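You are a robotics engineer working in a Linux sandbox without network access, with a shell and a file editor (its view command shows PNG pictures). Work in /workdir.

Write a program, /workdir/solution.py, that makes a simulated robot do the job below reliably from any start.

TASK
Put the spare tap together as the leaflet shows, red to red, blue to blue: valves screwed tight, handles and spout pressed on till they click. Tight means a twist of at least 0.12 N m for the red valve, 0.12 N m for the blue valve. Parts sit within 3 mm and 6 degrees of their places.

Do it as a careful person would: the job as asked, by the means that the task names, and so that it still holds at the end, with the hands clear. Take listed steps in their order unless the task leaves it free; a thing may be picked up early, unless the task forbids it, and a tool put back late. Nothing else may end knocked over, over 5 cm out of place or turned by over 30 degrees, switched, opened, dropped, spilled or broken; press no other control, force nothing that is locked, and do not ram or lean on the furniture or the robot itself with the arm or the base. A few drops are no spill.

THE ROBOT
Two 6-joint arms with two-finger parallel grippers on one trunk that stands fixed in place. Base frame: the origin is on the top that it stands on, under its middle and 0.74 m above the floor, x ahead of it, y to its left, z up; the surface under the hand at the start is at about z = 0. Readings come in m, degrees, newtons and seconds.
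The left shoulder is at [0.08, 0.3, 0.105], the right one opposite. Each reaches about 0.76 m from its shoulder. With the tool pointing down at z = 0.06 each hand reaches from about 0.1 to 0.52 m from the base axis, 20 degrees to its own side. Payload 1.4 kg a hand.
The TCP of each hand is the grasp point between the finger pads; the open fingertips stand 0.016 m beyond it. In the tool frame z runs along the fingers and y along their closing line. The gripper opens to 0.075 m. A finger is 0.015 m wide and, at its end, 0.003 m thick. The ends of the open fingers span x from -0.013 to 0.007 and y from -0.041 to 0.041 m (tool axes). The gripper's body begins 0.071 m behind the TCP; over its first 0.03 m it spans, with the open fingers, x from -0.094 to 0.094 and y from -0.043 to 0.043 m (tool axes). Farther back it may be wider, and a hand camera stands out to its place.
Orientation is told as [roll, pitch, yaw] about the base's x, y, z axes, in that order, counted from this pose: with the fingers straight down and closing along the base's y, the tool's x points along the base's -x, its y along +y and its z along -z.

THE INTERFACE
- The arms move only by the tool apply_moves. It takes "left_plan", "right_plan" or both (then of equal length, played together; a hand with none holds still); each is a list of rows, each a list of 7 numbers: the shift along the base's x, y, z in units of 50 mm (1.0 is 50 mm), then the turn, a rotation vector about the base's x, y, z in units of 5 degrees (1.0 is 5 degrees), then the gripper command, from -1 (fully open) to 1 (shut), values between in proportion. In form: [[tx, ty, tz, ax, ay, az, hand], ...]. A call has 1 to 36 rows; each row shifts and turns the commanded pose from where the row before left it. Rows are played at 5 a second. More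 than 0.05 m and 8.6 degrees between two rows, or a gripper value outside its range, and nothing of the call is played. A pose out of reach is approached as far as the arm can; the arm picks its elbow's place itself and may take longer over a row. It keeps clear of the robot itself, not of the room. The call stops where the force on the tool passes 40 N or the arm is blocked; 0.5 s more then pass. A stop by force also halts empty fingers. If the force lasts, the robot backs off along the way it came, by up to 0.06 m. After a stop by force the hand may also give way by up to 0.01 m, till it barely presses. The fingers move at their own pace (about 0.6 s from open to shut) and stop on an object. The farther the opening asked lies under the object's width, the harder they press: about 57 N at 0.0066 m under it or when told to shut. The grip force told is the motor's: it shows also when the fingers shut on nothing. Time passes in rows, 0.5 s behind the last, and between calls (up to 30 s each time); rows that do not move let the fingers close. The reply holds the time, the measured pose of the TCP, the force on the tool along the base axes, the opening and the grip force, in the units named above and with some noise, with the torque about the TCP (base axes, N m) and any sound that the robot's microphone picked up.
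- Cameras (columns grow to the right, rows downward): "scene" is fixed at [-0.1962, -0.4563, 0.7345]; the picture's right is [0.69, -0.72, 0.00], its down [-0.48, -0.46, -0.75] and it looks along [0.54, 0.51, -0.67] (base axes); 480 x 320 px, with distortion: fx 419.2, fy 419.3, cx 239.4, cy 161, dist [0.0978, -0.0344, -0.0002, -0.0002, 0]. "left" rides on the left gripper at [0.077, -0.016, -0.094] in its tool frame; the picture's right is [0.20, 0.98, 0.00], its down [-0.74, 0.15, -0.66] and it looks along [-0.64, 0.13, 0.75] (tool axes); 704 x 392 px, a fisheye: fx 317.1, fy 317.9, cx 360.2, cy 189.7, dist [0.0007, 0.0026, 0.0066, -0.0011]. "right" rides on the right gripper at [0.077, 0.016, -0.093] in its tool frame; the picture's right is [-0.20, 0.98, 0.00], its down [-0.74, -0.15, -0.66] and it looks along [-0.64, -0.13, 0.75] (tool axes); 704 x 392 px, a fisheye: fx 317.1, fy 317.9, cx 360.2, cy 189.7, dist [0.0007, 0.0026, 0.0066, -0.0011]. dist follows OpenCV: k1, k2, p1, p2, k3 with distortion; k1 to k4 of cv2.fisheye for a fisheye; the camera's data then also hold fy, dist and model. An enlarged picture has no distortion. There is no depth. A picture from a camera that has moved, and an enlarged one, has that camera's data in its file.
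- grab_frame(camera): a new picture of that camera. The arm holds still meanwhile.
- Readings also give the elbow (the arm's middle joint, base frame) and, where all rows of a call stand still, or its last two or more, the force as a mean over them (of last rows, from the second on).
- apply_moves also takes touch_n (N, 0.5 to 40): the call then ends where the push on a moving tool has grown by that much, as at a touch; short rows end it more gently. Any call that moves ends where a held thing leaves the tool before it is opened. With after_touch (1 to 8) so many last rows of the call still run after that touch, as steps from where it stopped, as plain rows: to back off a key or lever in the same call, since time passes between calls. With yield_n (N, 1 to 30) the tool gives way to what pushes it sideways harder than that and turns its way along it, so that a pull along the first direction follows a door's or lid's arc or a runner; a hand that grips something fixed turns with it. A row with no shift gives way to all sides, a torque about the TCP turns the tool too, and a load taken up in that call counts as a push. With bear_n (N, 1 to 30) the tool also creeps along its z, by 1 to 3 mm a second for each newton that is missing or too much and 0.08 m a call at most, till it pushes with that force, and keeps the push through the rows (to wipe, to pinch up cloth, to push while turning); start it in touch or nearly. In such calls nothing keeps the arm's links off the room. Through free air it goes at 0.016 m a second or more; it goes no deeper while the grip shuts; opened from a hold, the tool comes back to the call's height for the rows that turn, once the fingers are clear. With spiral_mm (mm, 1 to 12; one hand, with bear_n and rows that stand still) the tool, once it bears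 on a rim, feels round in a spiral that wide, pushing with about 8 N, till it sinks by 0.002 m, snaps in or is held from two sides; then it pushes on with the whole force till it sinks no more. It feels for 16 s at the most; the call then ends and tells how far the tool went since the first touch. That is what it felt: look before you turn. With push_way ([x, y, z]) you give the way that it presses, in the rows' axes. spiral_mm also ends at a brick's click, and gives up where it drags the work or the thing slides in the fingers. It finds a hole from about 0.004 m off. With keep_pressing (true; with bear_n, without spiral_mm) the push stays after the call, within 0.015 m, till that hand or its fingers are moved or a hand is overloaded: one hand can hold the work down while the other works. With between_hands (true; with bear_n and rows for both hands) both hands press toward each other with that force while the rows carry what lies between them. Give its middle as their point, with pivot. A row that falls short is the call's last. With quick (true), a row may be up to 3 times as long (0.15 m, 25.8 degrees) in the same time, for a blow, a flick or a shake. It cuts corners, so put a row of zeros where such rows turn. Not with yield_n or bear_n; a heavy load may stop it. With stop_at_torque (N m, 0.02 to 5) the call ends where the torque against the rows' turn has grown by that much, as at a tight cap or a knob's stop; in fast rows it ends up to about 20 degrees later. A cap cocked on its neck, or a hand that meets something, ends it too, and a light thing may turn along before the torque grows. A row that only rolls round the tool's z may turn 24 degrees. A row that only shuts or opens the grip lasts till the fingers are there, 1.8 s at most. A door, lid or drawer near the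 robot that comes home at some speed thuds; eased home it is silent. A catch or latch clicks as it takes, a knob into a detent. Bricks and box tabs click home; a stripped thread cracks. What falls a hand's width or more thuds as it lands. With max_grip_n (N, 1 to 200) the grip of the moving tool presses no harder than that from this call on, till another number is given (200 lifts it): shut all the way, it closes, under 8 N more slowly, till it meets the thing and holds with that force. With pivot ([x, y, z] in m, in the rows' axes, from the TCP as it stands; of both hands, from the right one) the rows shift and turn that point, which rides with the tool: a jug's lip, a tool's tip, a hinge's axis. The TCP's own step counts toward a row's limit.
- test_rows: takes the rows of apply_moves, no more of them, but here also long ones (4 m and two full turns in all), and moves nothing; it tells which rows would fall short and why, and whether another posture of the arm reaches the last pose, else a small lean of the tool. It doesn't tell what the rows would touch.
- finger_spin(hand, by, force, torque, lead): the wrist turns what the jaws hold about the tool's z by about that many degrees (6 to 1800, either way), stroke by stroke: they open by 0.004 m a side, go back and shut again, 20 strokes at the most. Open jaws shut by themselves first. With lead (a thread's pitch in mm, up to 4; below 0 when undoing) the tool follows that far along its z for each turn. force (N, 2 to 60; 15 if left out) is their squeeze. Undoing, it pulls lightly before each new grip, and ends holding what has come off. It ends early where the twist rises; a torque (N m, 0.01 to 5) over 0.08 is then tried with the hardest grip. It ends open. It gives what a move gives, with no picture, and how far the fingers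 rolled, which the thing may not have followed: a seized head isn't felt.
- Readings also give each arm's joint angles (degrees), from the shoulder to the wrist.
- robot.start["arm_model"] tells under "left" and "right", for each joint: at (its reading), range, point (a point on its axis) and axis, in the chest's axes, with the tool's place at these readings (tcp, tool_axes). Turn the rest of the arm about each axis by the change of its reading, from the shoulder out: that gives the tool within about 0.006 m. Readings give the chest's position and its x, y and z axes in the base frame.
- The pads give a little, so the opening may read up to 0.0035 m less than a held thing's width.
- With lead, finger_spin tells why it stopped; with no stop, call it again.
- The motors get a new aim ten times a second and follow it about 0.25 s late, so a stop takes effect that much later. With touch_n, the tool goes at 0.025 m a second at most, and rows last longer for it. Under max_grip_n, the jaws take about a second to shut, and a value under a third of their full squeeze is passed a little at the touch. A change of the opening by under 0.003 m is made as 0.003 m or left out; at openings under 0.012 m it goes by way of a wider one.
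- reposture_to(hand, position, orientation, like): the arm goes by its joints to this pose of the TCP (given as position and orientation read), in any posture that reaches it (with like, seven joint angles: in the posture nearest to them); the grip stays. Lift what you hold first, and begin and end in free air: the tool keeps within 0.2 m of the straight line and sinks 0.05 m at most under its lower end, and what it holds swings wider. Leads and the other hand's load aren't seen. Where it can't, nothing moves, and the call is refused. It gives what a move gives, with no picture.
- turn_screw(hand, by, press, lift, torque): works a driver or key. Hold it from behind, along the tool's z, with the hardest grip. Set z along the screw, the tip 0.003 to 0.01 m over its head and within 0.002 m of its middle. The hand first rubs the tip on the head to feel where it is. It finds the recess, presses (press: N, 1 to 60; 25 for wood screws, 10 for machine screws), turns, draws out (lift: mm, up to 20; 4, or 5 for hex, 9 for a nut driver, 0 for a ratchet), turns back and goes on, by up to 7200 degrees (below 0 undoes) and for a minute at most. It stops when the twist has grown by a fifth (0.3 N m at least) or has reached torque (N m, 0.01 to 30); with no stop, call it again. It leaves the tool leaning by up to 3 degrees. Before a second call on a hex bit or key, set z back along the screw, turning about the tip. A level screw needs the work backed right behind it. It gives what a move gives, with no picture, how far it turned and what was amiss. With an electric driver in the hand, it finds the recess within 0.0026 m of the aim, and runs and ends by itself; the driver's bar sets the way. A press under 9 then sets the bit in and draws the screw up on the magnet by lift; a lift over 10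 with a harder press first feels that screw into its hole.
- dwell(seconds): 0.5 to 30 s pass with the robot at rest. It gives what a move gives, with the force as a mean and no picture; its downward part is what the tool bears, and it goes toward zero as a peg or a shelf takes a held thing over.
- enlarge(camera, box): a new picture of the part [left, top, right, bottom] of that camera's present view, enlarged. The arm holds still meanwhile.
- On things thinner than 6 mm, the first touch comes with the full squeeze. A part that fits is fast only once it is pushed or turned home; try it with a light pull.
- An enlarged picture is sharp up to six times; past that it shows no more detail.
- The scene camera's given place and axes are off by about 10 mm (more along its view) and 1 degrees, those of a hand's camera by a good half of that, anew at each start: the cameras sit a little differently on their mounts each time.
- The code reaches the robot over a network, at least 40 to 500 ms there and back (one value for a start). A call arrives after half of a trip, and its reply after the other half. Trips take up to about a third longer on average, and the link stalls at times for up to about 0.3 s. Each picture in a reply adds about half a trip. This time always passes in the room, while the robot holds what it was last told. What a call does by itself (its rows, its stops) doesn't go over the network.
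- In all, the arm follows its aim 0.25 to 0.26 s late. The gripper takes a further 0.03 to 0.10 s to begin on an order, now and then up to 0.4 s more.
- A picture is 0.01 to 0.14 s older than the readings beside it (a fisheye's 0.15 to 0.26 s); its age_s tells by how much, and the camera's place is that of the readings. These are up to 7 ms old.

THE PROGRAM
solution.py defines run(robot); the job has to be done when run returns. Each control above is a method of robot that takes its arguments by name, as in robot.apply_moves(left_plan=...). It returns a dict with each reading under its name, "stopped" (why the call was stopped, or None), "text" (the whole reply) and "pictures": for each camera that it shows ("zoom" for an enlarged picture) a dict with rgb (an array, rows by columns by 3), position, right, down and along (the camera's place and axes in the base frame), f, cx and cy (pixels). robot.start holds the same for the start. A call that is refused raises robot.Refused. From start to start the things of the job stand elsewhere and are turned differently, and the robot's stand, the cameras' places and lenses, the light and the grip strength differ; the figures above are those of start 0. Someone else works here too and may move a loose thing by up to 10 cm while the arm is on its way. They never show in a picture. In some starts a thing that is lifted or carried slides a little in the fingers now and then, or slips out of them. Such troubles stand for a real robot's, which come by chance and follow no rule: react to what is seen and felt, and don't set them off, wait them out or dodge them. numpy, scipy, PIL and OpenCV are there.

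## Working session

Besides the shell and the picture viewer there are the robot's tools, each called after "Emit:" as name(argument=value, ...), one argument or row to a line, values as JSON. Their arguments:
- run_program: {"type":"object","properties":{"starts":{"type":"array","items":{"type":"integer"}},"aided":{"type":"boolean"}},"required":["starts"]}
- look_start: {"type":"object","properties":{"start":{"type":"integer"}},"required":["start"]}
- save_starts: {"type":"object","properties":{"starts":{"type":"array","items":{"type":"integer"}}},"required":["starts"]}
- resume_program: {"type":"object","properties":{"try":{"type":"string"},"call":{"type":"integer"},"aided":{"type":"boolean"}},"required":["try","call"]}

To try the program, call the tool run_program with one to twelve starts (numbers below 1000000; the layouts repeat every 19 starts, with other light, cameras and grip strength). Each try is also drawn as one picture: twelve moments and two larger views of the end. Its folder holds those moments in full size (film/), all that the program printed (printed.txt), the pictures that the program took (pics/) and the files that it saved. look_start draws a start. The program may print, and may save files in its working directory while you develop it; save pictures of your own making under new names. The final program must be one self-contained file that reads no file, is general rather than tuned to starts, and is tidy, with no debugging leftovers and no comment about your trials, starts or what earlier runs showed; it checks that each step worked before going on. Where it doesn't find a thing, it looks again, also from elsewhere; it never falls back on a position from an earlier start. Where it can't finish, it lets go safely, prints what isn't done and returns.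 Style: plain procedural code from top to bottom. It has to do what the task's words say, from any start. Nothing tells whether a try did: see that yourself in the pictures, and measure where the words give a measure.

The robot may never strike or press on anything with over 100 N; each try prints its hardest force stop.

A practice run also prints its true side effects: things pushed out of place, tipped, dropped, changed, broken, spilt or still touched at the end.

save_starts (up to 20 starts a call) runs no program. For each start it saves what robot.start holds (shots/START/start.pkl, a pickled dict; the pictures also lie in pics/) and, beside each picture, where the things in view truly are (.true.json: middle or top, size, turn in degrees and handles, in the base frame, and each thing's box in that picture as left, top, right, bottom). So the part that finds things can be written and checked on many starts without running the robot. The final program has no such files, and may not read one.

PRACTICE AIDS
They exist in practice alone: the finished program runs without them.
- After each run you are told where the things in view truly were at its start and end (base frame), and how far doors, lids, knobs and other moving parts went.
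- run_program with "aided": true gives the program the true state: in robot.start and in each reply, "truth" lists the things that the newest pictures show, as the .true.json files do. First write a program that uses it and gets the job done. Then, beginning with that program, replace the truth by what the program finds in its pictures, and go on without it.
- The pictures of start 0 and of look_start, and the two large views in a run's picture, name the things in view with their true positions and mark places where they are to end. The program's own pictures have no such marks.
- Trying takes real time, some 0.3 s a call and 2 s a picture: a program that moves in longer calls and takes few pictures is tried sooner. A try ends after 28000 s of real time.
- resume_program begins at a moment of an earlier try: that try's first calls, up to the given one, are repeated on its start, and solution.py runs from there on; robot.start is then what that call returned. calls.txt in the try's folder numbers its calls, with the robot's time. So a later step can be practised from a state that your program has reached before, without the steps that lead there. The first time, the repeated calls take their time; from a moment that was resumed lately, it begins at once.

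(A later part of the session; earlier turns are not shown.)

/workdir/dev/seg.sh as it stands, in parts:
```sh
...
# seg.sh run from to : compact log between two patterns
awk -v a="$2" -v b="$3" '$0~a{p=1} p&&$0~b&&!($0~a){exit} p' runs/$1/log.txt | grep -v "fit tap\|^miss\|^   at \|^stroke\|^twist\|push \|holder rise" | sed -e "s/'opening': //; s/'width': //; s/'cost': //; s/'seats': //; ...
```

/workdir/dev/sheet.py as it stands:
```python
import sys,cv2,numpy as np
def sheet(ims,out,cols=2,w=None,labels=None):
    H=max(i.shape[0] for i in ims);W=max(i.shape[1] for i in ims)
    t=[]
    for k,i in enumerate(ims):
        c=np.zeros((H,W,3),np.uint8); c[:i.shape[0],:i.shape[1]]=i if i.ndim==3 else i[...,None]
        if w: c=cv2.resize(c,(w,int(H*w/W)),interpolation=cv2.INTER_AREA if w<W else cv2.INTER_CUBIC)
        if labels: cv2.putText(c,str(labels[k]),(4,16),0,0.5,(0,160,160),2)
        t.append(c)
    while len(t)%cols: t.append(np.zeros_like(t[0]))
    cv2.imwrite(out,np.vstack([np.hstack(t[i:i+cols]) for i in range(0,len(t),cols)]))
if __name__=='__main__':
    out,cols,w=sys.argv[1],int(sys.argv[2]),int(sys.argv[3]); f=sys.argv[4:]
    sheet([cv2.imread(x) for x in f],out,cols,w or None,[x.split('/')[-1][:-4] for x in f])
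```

Emit:
resume_program(
  try="039_start41",
  call=448,
)

```text
start 41: the program ran to its end; ended at 2648 s after 744 calls; force stops 3, the hardest at 45 N; side effects: none; picture: runs/042_start41/film.png
truly, at the start (base frame, m): valve shroud middle [0.192, 0.127, 0.014], turned 67.0 degrees; valve shroud middle [0.111, -0.036, 0.014], turned 20.0 degrees; red valve middle [0.187, -0.737, 0.011], turned -68.0 degrees; red cross handle middle [0.1, 0.119, 0.014], turned -46.0 degrees; blue valve middle [0.421, -0.242, 0.013], turned -97.0 degrees; blue cross handle middle [0.355, 0.08, 0.014], turned -10.0 degrees; swan spout middle [0.291, -0.357, 0.025], turned -34.0 degrees; filter spout middle [0.387, 0.348, 0.085], turned -30.0 degrees; hose connector middle [0.32, 0.38, 0.036], turned -90.0 degrees; spout holder middle [0.36, 0.38, 0.013], turned -90.0 degrees; valve holder middle [0.236, -0.415, 0.1], turned 10.0 degrees; flow knob middle [0.23, 0.38, 0.011], turned -90.0 degrees; tap leaflet middle [0.574, -0.103, 0.133], turned -90.0 degrees; filter housing middle [0.425, 0.485, 0.051], turned -90.0 degrees; filter housing middle [0.33, 0.485, 0.051], turned -90.0 degrees; filter housing middle [0.235, 0.485, 0.051], turned -90.0 degrees
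truly, at the end (base frame, m): valve shroud middle [0.289, -0.198, 0.09], turned 11.0 degrees; valve shroud middle [0.291, -0.042, 0.09], turned -94.0 degrees; red cross handle middle [0.29, -0.042, 0.12], turned 90.0 degrees; blue cross handle middle [0.29, -0.198, 0.12], turned 0.0 degrees; swan spout middle [0.307, -0.169, 0.144], turned 20.0 degrees; valve holder middle [0.216, -0.428, 0.1], turned 13.0 degrees; filter spout middle [0.387, 0.348, 0.085], turned -30.0 degrees; filter housing middle [0.235, 0.485, 0.051], turned -90.0 degrees; filter housing middle [0.33, 0.485, 0.051], turned -90.0 degrees; hose connector middle [0.32, 0.38, 0.036], turned -90.0 degrees; flow knob middle [0.23, 0.38, 0.011], turned -90.0 degrees; spout holder middle [0.36, 0.38, 0.013], turned -90.0 degrees; filter housing middle [0.425, 0.485, 0.051], turned -90.0 degrees
#603 spout: the spout sits awry in the fingers
#727 spout: the right arm didn't get where it should
#786 spout: the spout can't be lined up with its place
#825 spout: the spout sits awry in the fingers
#852 spout: the spout sits awry in the fingers
#945 spout: the left arm was stopped on its way: stopped in row 5 (left hand): the force on the tool passed its limit at 45 N (the readings are from after the stop); the commanded pose is now the measured one
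#946 spout: the left arm was stopped on its way: stopped in row 8 (left hand): the force on the tool passed its limit at 42 N (the readings are from after the stop); the commanded pose is now the measured one
#995 spout: no camera gets near enough
#1014 spout: the spout isn't where it was
#1025 spout: the right arm didn't get where it should
#1034 spout: no hand can get at the spout
#1046 spout: the spout isn't where it was
#1048 spout: the right arm was stopped on its way: stopped in row 5 (right hand): the arm was blocked (hand on something outside); the commanded pose is now the measured one
#1083 spout: no camera gets near enough
#1086 spout: no camera gets near enough
#1100 spout: the spout isn't where it was
#1104 spout: the right arm was stopped on its way: stopped in row 18 (right hand): the force on the tool passed its limit at 42 N (the readings are from after the stop); the commanded pose is now the measured one
#1142 spout: no camera gets near enough
#1150 spout: no camera gets near enough
#1163 spout: no camera gets near enough
#1174 spout: no camera gets near enough
#1183 spout: no camera gets near enough
#1191 spout: the spout is nowhere to be seen
#1191 False
```

```bash
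cd /workdir; awk '/onlooker/{p=1} p' runs/042_start41/log.txt | grep -v "fit tap\|   step" | sed -E -e "s/'opening': //; s/'width': //; s/'cost': //; s/'seats': //; s/'hand': //; s/'score': //; s/([0-9]\.[0-9]{2})[0-9]+/\1/g; s/ +/ /g; s/ moved//; s/ fit//" | cut -c1-150 | head -120
```

```text
onlooker [0.37, 0.61]
 d039 spout q=0.60 n=169 [-0.6 -2.5 -4.5 -1.9 -0.7 -0. ]
 d040 spout q=0.56 n=202 [ 0.7 0.4 1.6 0.9 -0.3 -0.2]
 d042 spout q=0.60 n=156 [-2.1 2.5 4.4 1.8 -1.8 -0.5]
 d043 spout q=0.55 n=337 [-2.3 3.6 3.5 1.1 -2. -1. ]
 d044 spout q=0.55 n=168 [-2.3 3.6 3.5 1.1 -2. -1. ]
miss [ 0.16 11.48 7.25 2.98 -2.14 -0.9 ]
 d046 spout q=0.60 n=163 [-0. -1.6 -2. 0.7 -0.3 0.7]
 d047 spout q=0.64 n=193 [ 0.3 0.1 0.2 0.1 -0.1 -0. ]
 d049 spout q=0.63 n=165 [ 1.7 -1. 0.6 0.9 0. -0.3]
 d050 spout q=0.59 n=346 [ 1. -1.1 0.2 -0.4 0.3 -0.8]
 d051 spout q=0.59 n=162 [ 1. -1.1 0.2 -0.4 0.3 -0.8]
miss [ 2.06 -1.18 -0.91 -0.07 -0.02 -0.39]
 d053 spout q=0.59 n=164 [ 0.1 0.9 -0.4 -0.1 -0.5 0.8]
 d054 spout q=0.64 n=192 [ 0.5 0.8 0.1 -0.5 -0. -0.1]
 d056 spout q=0.63 n=165 [ 0.8 -1.6 3. 1.1 0.1 -0.3]
 d057 spout q=0.58 n=347 [ 0.2 -0.8 2.4 0.7 0.2 -0.2]
 d058 spout q=0.58 n=172 [ 0.2 -0.8 2.4 0.7 0.2 -0.2]
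miss [-0.92 1.01 -0.46 0.7 0.1 0.61]
 d060 spout q=0.61 n=163 [ 1.3 -0.1 -2.6 0.3 0.7 0.3]
 d061 spout q=0.65 n=193 [ 0.4 0.5 0.1 -0.3 0. -0. ]
 d063 spout q=0.63 n=166 [ 1.8 -1.1 1.5 1.3 0.4 -0.2]
 d064 spout q=0.57 n=347 [ 1. -1. 0.9 -0.4 0.6 -0.7]
 d065 spout q=0.57 n=165 [ 1. -1. 0.9 -0.4 0.6 -0.7]
miss [ 1.17 -0.34 -0.05 -0.7 0.04 -0.58]
 d067 spout q=0.60 n=164 [ 0.1 1.3 -1. -0.2 -0.4 0.8]
 d068 spout q=0.65 n=193 [ 0.5 0.8 0.1 -0.6 -0. -0.1]
 d070 spout q=0.62 n=164 [ 1.3 -1. 0.6 0.8 0.4 -0.1]
 d071 spout q=0.60 n=347 [ 0.6 -0.9 0.3 -0.1 0.6 -0.6]
 d072 spout q=0.60 n=164 [ 0.6 -0.9 0.3 -0.1 0.6 -0.6]
miss [ 0.32 -0.25 0.54 0.12 -0.22 0.02]
== mark lined_lying call 564 t 1147.0
 #573 right {'bear_n': 4} F [-0.5, -1.1, 3.0] gap 0.01 | 
 d074 spout q=0.60 n=165 [-0.4 -0. -3.1 -1.2 -1.2 1.2]
 d075 spout q=0.62 n=198 [ 0.8 1.1 2.5 0.7 0.2 -0.2]
 d077 spout q=0.68 n=161 [ 0.6 -1.4 2.2 0.6 -0.6 -0.4]
 d078 spout q=0.59 n=345 [-0.4 -0.5 1.6 0.1 -0.1 -0.5]
 d079 spout q=0.59 n=172 [-0.4 -0.5 1.6 0.1 -0.1 -0.5]
socket [-0.47 -0.24 2.5 -0.16 -0.17 0.63]
toppled [0.48]
 d081 spout q=0.59 n=158 [-3.1 0.7 -0.9 0.6 -1. 0.9]
 d082 spout q=0.59 n=158 [-3.1 0.7 -0.9 0.6 -1. 0.9]
 d083 spout q=0.59 n=158 [-3.1 0.6 -1.1 0.7 -1.1 0.9]
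 d084 spout q=0.64 n=401 [ 0. 0.6 -0.9 1.1 -1.2 0.4]
spout {0.04, 0.01, 0.12, True, 1.87, 'right', 'to_seat': True} [ 0.34 0. -0.94] [ 0.29 -0.11 0.08]
 d085 spout q=0.62 n=221 [-0. -0.9 1. -1.7 0.3 -0.5]
 d086 spout q=0.63 n=260 [-0.1 -0.3 0. -0. -0.4 -0.1]
 d087 spout q=0.62 n=263 [ 0.7 -0.6 -0.3 0. -0.6 0. ]
 d088 spout q=0.58 n=228 [-0.2 -0.4 -0. 0.1 -0.6 -0.2]
gap 0.01 0.01 [-1.2 -0.2 0.8]
 d089 spout q=0.37 n=225 [-5.7 -1.5 -7.2 0.8 2.5 -1.1]
 d090 spout q=0.34 n=189 [-0.1 0.6 -2.7 0.1 0.1 -1.1]
 d091 spout q=0.36 n=188 [ 1. -0.1 -7.2 -2. -0.2 -0.9]
== mark over_spout call 601 t 1207.5
 d093 spout q=0.33 n=229 [-4.4 2.6 -4. -1.5 0.4 1.5]
 d094 spout q=0.29 n=213 [ 0.6 1.4 -0.9 0.2 1.3 -0.4]
!! spout: the spout sits awry in the fingers
 d095 spout q=0.33 n=235 [-4.9 0.6 -5.5 -0.8 2.7 -1.1]
 d096 spout q=0.26 n=206 [-0.4 0.3 3.2 0.7 0.5 -0.2]
 at [-2.09 0.81 34.22 0.34 -0.4 0.32]
 #607 right {'bear_n': 2} F [-1.0, 0.0, -1.4] gap 0.01 | 
 at [ 0. 0.71 11.48 0.34 -0.4 0.22]
put down [ 0. 0.71 11.48 0.34 -0.4 0.22]
toppled [0.48]
 d098 spout q=0.33 n=158 [-3.6 -0.4 -3. -2. -1.1 0.2]
 d099 spout q=0.33 n=158 [-3.6 -0.4 -3. -2. -1.1 0.2]
 d100 spout q=0.34 n=158 [-3.6 -0.9 -3.1 -2.6 -1.3 0.4]
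 d102 spout q=0.68 n=287 [ 0. 0. 0. 0. 0. -0.]
likeliest spout [0.68 0.67 0.67 0.61 0.56 0.49 0.46 0.43 0.29 0.29] [246.17 -55.95 63.55] [-0.63 0.4 -0.67]
spout {0.04, 0.01, 1.0, False, 0.5, 'right', 'to_seat': False} [-0.87 0. 0.5 ] [ 0.36 -0.56 0.01]
 d103 spout q=0.48 n=472 [-0.2 1.6 -1.1 -0.9 1.3 -1.1]
 d104 spout q=0.47 n=684 [ 0.4 -1.2 2.4 0.8 0.9 -0.4]
 d105 spout q=0.48 n=591 [ 1.1 -0.6 -1.3 -0.6 -0.3 -0.2]
 d106 spout q=0.47 n=813 [-0.8 -0.9 -0.4 1.2 -0.6 0.2]
gap 0.01 0.01 [-0.5 0.4 1.7]
 d107 spout q=0.48 n=647 [-0.5 0.7 6. 0.9 -0.1 1.1]
 d108 spout q=0.44 n=798 [-0.2 1.4 3.5 -0.1 0.6 -0.3]
 d109 spout q=0.43 n=769 [ 1.9 1.3 5. -0.1 -0.1 0. ]
 d110 spout q=0.41 n=682 [-1.4 -2.4 -6.8 1.1 0.4 -0.3]
 d111 spout q=0.44 n=791 [-0.4 1.1 3.8 -0.5 0.1 -0.7]
 d112 spout q=0.43 n=808 [-1.6 0.2 -2.6 0.4 -0.4 -0.3]
 at [-0.33 7.81 -0.08 0.12 0.3 0.16]
 #642 right {'bear_n': 2} F [-0.2, 1.9, 0.6] gap 0.01 | 
put down [-0.57 1.93 0.17 0.11 0.34 0.08]
toppled [0.7]
 d113 spout q=0.53 n=209 [-0.7 -6.2 -9.8 -0.9 2.2 -1.4]
 d114 spout q=0.53 n=209 [-0.7 -6.2 -9.8 -0.9 2.2 -1.4]
 d115 spout q=0.53 n=207 [ -0.6 -6.3 -10.2 -0.5 2.9 -1.5]
 d116 spout q=0.53 n=381 [-0.5 0.2 0.6 0. 1.3 -0.1]
 d117 spout q=0.58 n=389 [-1. -0.3 -4.2 -1.1 -0.4 -0.9]
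spout {0.04, 0.01, 1.0, True, 0.65, 'right', 'to_seat': True} [ 0.82 0. -0.57] [ 0.29 -0.11 0.08]
 d118 spout q=0.58 n=261 [-2.3 0.1 0.3 -1. -0.4 -0.2]
 d119 spout q=0.62 n=310 [ 0.6 0.1 0.9 -0.4 -0.2 0.1]
 d120 spout q=0.59 n=282 [-0.1 0.4 -0.4 0.2 0.1 0. ]
 d121 spout q=0.61 n=293 [ 0.9 0.1 0.7 -0. -0.5 -0.1]
gap 0.01 0.01 [ 0. 1.2 -0.5]
 d122 spout q=0.55 n=223 [-2.2 -0.5 1.3 1.4 1. 0.3]
 d123 spout q=0.52 n=219 [-0.2 0.2 0.5 0.7 0.3 0.1]
== mark over_spout call 664 t 1349.6
onlooker [-10.15, -0.33]
 d125 spout q=0.56 n=226 [-3. -2.5 -2.3 -0.4 -0.1 0.1]
 d126 spout q=0.53 n=220 [ 2. 1.2 1. -0.2 -0.5 -0.6]
 d128 spout q=0.58 n=146 [-0.4 -0.8 -1. 0.8 0.5 -2.1]
 d129 spout q=0.49 n=283 [ 2.2 1.5 -1.1 1.9 -0.1 -1. ]
 d130 spout q=0.49 n=231 [ 2.2 1.5 -1.1 1.9 -0.1 -1. ]
miss [ 1.62 8.15 0.46 1.98 0.39 -1.13]
 d132 spout q=0.56 n=219 [ 2.9 2.8 0.8 -0.4 0.9 0.1]
 d133 spout q=0.56 n=221 [ 0.3 0.4 0.1 -0.1 0.1 -0. ]
 d135 spout q=0.56 n=133 [-0. -3. -1. 0.5 0.3 -1. ]
 d136 spout q=0.50 n=274 [ 3.1 -0.8 -1.3 1.4 -0.3 0.4]
 d137 spout q=0.50 n=228 [ 3.1 -0.8 -1.3 1.4 -0.3 0.4]
miss [ 1.83 0.82 -1.31 0.19 -0.49 0.66]
 d139 spout q=0.57 n=216 [ 2.5 2.1 0.1 -0.3 1. -0.4]
 d140 spout q=0.57 n=222 [-0.2 0.5 0.8 0.7 0.6 0. ]
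 d142 spout q=0.56 n=135 [-1.3 -3.6 -0.4 0.6 0.7 -1.1]
 d143 spout q=0.46 n=280 [ 0.2 -2.8 -0.1 1. 0.7 -0. ]
 d144 spout q=0.46 n=231 [ 0.2 -2.8 -0.1 1. 0.7 -0. ]
miss [-2.19 -2. 1.58 -0.84 1.02 -0.38]
 d146 spout q=0.56 n=219 [ 3.6 0.5 -0.2 -0.6 0.9 0. ]
 d147 spout q=0.55 n=219 [ 0.2 0.4 0.1 -0.1 0.2 -0. ]
```

```bash
cd /workdir; r=runs/042_start41; python3 dev/sheet.py v/a.jpg 3 520 $r/d087_* $r/d089_* $r/d091_* $r/d093_* $r/d095_* $r/d098_*; sed -n '/d088 /,/d089 /p' $r/log.txt | cut -c1-200; grep -n "" $r/calls.txt | sed -n 590,610p | cut -c1-150
```

```text
   d088 fit spout q=0.58 n=228 moved [-0.2 -0.4 -0.   0.1 -0.6 -0.2]
gap 0.0169 0.018 [-1.2 -0.2  0.8]
   d089 fit spout q=0.37 n=225 moved [-5.7 -1.5 -7.2  0.8  2.5 -1.1]
590:590 1194.2 s apply_moves
591:591 1195.5 s apply_moves
592:592 1196.8 s apply_moves
593:593 1197.0 s grab_frame
594:594 1197.6 s enlarge
595:595 1199.2 s apply_moves
596:596 1200.5 s apply_moves
597:597 1201.8 s apply_moves
598:598 1203.5 s apply_moves
599:599 1203.6 s grab_frame
600:600 1204.5 s enlarge
601:601 1207.5 s apply_moves
602:602 1207.6 s grab_frame
603:603 1208.8 s enlarge
604:604 1211.6 s apply_moves
605:605 1211.8 s grab_frame
606:606 1212.7 s enlarge
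607:607 1217.7 s apply_moves
608:608 1219.0 s apply_moves
609:609 1220.6 s apply_moves
610:610 1224.9 s apply_moves
```

View /workdir/v/a.jpg

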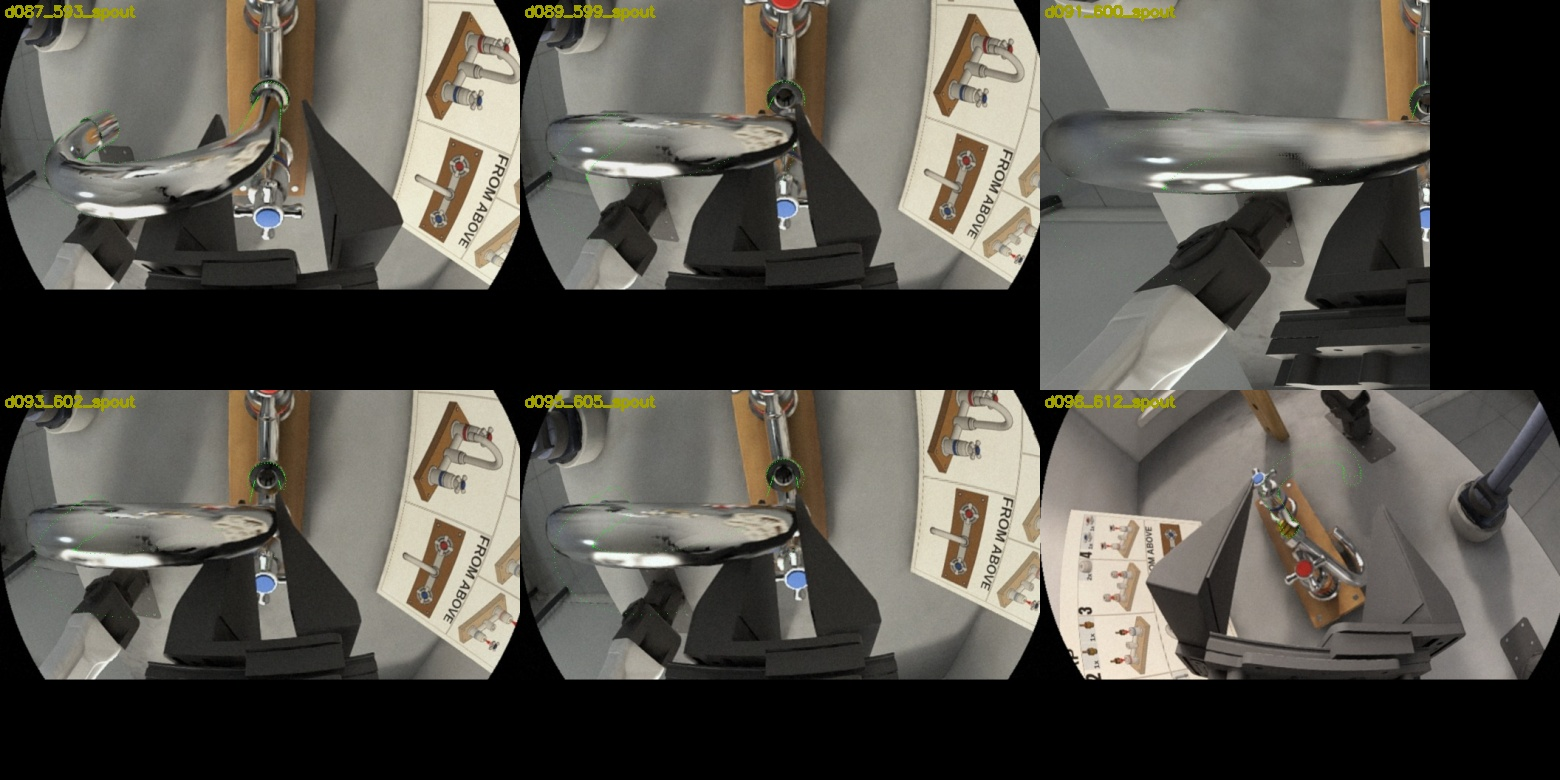

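```bash
cd /workdir; awk '/mark over_spout call 664/{p=1} p' runs/042_start41/log.txt | grep -v "fit tap\|   step\|fit spout\|fit holder" | sed -E -e "s/'opening': //; s/'width': //; s/'cost': //; s/'seats': //; s/'hand': //; s/'score': //; s/([0-9]\.[0-9]{2})[0-9]+/\1/g; s/ +/ /g; s/ moved//; s/ fit//; s/; the commanded pose is now the measured one//" | cut -c1-190 | head -90
```

```text
== mark over_spout call 664 t 1349.6
onlooker [-10.15, -0.33]
miss [ 1.62 8.15 0.46 1.98 0.39 -1.13]
miss [ 1.83 0.82 -1.31 0.19 -0.49 0.66]
miss [-2.19 -2. 1.58 -0.84 1.02 -0.38]
miss [ 3.03 2.36 -0.45 0.81 -1.28 0.58]
miss [-1.07 -1. 0.65 0.15 0.76 0.44]
miss [-0.21 -0.54 -1.09 -0.05 -0.39 -0.58]
== mark lined_lying call 702 t 1386.0
 #711 right {'bear_n': 4} F [-3.9, 2.0, 3.6] gap 0.01 | 
socket [ 0.72 -0.35 2.98 -0.08 -0.64 -0.26]
toppled []
spout {0.04, 0.01, 0.3, True, 1.07, 'right', 'to_seat': False} [ 0.5 0. -0.87] [ 0.29 -0.11 0.09]
!! spout: the right arm didn't get where it should
 #729 right {} F [-0.5, 0.2, -1.1] gap 0.04 | right hand out of reach, approached as far as the arm can: row 18 (row 18: joint 4 at its end (1 is at the shoulder); short by 0.00 m and 2.0 de
toppled []
spout {0.04, 0.01, 1.0, True, 0.95, 'right', 'to_seat': True} [ 0.71 0. -0.71] [ 0.29 -0.11 0.08]
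gap 0.01 0.01 [0.2 0. 1.1]
== mark over_spout call 754 t 1534.5
miss [-0.05 -1.09 7.67 -0.38 1.83 0.6 ]
miss [-1.65 -0.89 0.32 0.42 -0.74 0.2 ]
miss [ 1.85 2.2 1.02 -1.57 1.27 -0.34]
miss [-1.62 -2.25 -1.98 1.42 -1.79 0.39]
miss [ 0.99 2.54 2.06 -0.97 0.84 -0.47]
miss [-5.27 -3.2 0.72 -0.73 -0.76 -0.22]
!! spout: the spout can't be lined up with its place
 at [ 1.46 2.1 28.86 0.39 -0.23 -0.03]
 #791 right {'bear_n': 2} F [-0.4, 0.3, -0.3] gap 0.01 | 
 at [ 0.63 -1.89 16.29 -0.72 -0.08 -0.05]
 #792 right {'bear_n': 4, 'spiral_mm': 6} F [-1.0, 1.1, -1.3] gap 0.01 | the right tool went since the first touch: [0.01, -0.00, -0.05]
put down [-16.31 15.19 -34.29 6.73 1.65 2.8 ]
toppled [0.68]
likeliest spout [0.66 0.66 0.66 0.65 0.51 0.51 0.5 0.5 0.35 0.35] [256.78 -96.66 41.33] [-0.37 0.84 -0.39]
spout {0.04, 0.01, 1.15, True, -2.29, 'left', 'to_seat': True} [ 0.87 0. -0.5 ] [ 0.29 -0.11 0.08]
gap 0.01 0.01 [-13.5 -3.1 9.2]
== mark over_spout call 824 t 1676.5
onlooker [-10.22, -10.38]
!! spout: the spout sits awry in the fingers
 at [-0.38 37.17 1.68 -1.74 0.21 0.34]
 #830 left {'bear_n': 2} F [-0.1, 0.7, -1.5] gap 0.01 | 
put down [-0.67 3.72 2.04 -1.47 0.33 0.47]
toppled []
spout {0.04, 0.01, 1.15, True, 0.57, 'left', 'to_seat': True} [ 0.82 0. -0.57] [ 0.29 -0.11 0.08]
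gap 0.01 0.01 [0.1 0. 1.2]
== mark over_spout call 850 t 1735.3
onlooker [-10.69, -11.01]
!! spout: the spout sits awry in the fingers
 at [-0.41 35.61 2.47 -2.03 -0.15 -0.17]
 #857 left {'bear_n': 2} F [0.0, -1.2, 1.2] gap 0.01 | 
put down [-1.35 7.36 1.67 -1.75 0.02 -0.15]
toppled []
spout {0.04, 0.01, 1.15, True, 0.57, 'left', 'to_seat': True} [ 0.87 0. -0.5 ] [ 0.29 -0.11 0.08]
gap 0.01 0.01 [-1.4 0. 0.8]
== mark over_spout call 881 t 1800.6
onlooker [-10.51, -10.54]
miss [-0.93 -0.34 3.6 0.9 0.27 -0.55]
miss [ 0.84 0.7 -0.56 -0.21 0.39 0.03]
miss [-0.28 0.79 0.51 -0.01 0.16 0.02]
== mark lined_lying call 891 t 1808.9
 #900 left {'bear_n': 4} F [-3.2, 0.9, 3.4] gap 0.01 | 
socket [-1.31 -0.28 3. -0.82 -0.72 0.48]
 #905 left {} F [1.1, -1.6, 1.0] gap 0.03 | left hand out of reach, approached as far as the arm can: row 9 (row 9: the arm would meet the other arm; short by 0.00 m and 2.0 degrees)
 #906 left {} F [0.2, 0.9, -1.3] gap 0.03 | left hand out of reach, approached as far as the arm can: row 10 (row 10: joint 4 at its end (1 is at the shoulder); short by 0.00 m and 6.0 degre
toppled []
spout {0.04, 0.01, 0.45, True, 0.65, 'right', 'to_seat': False} [ 0.5 0. -0.87] [ 0.29 -0.11 0.08]
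gap 0.01 0.01 [ 0. -0.2 0.4]
 #925 right {} F [2.0, 0.5, -0.3] gap 0.01 | right hand out of reach, approached as far as the arm can: row 2 (row 2: joint 6 at its end (1 is at the shoulder); short by 0.00 m and 4.0 degre
toppled [0.38]
likeliest spout [0.4 0.39 0.39 0.35 0.34 0. 0. 0. 0. 0. ] [ 252.6 -129.3 72.01] [ 0.94 -0.26 -0.23]
toppled [0.39]
toppled []
toppled []
toppled []
spout {0.04, 0.01, 1.3, True, 0.19, 'left', 'to_seat': True} [ 0.82 0. -0.57] [ 0.29 -0.11 0.08]
 #945 left {} F [-3.7, 5.5, 6.8] gap 0.04 | stopped in row 5 (left hand): the force on the tool passed its limit at 45 N (the readings are from after the stop)
!! spout: the left arm was stopped on its way: stopped in row 5 (left hand): the force on the tool passed its limit at 45 N (the readings are from after the stop)
 #946 left {} F [0.2, 0.1, -0.2] gap 0.04 | stopped in row 8 (left hand): the force on the tool passed its limit at 42 N (the readings are from after the stop)
!! spout: the left arm was stopped on its way: stopped in row 8 (left hand): the force on the tool passed its limit at 42 N (the readings are from after the stop)
toppled [0.83 0.82 0.82 0.82 0.82 0.81]
toppled []
likeliest spout [0. 0. 0. 0. 0. 0. 0. 0. 0. 0.] [ 255.64 -129.19 62.89] [ 0.93 -0.28 -0.23]
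toppled []
toppled []
likeliest spout [0.29 0.29 0.28 0.26 0.25 0.24 0.24 0.23] [338.29 466.94 111.33] [0.06 0.68 0.73]
toppled []
toppled []
likeliest spout [0. 0. 0. 0. 0. 0. 0. 0.] [303.13 394.36 30.86] [0.62 0.78 0.02]
toppled []
!! spout: no camera gets near enough
toppled []
```

```bash
cd /workdir; r=runs/042_start41; ls $r | grep -E "_(82[2-8]|84[89]|85[0-3]|72[0-9])_" | tr '\n' ' '; sed -n '/mark over_spout call 824/,/!!/p;/mark over_spout call 850/,/!!/p' $r/log.txt | cut -c1-120;  python3 dev/sheet.py v/a.jpg 3 520 $r/d*_822_spout* $r/d*_825_spout* $r/d*_848_spout* $r/d*_851_spout* $r/d*_882_spout* $r/d*_755_spout*
```

```text
d173_721_tap.jpg d174_721_spout.jpg d175_721_spout.jpg d176_721_spout.jpg d177_722_spout.jpg d222_825_tap.jpg d223_825_spout.jpg d224_828_spout.jpg d236_848_spout.jpg d237_851_tap.jpg d238_851_spout.jpg d239_852_spout.jpg == mark over_spout call 824 t 1676.5
onlooker [-10.22, -10.38]
   d222 fit tap q=0.62 n=213 moved [-2.1 -1.   2.6 -0.6  0.3 -0.6]
   d223 fit spout q=0.31 n=210 moved [ 3.7  2.4  0.2  2.8 -2.  -1.9]
!! spout: the spout sits awry in the fingers
== mark over_spout call 850 t 1735.3
onlooker [-10.69, -11.01]
   d237 fit tap q=0.68 n=359 moved [-2.  -1.3  2.8 -0.1  0.9 -0.4]
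   d238 fit spout q=0.39 n=172 moved [ 0.3  0.9  3.1  1.7 -2.5  2.6]
   d239 fit spout q=0.31 n=144 moved [ 1.6  0.5  0.7  1.3 -0.9 -0.6]
!! spout: the spout sits awry in the fingers[ WARN:0@0.006] global loadsave.cpp:275 findDecoder imread_('runs/042_start41/d*_822_spout*'): can't open/read file: check file path/integrity
Traceback (most recent call last):
  File "/workdir/dev/sheet.py", line 14, in <module>
    sheet([cv2.imread(x) for x in f],out,cols,w or None,[x.split('/')[-1][:-4] for x in f])
    ~~~~~^^^^^^^^^^^^^^^^^^^^^^^^^^^^^^^^^^^^^^^^^^^^^^^^^^^^^^^^^^^^^^^^^^^^^^^^^^^^^^^^^^
  File "/workdir/dev/sheet.py", line 3, in sheet
    H=max(i.shape[0] for i in ims);W=max(i.shape[1] for i in ims)
  File "/workdir/dev/sheet.py", line 3, in <genexpr>
    H=max(i.shape[0] for i in ims);W=max(i.shape[1] for i in ims)
          ^^^^^^^
AttributeError: 'NoneType' object has no attribute 'shape'
```

View /workdir/v/a.jpg

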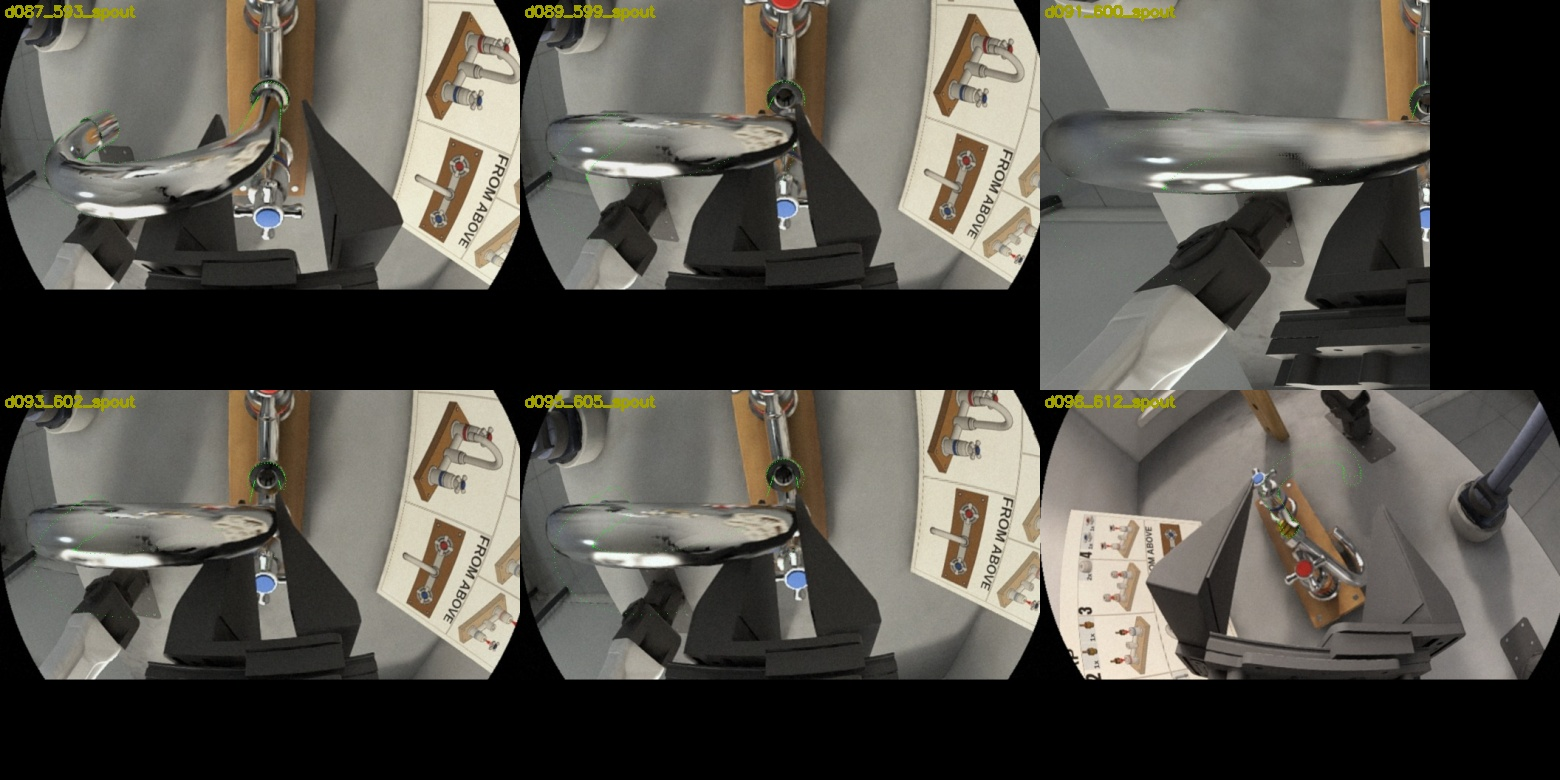

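```bash
cd /workdir; ls; wc -l src/*.py
```

```text
dev
pics
runs
shots
solution.py
src
start0
v
   151 src/a_geom.py
   113 src/b_models.py
    29 src/b_parts.py
   203 src/c_vision.py
   217 src/d_arm.py
   134 src/e_calib.py
   253 src/f_find.py
   411 src/g_plan.py
   225 src/h_act.py
   807 src/i_steps.py
    22 src/j_run.py
  2565 total
```

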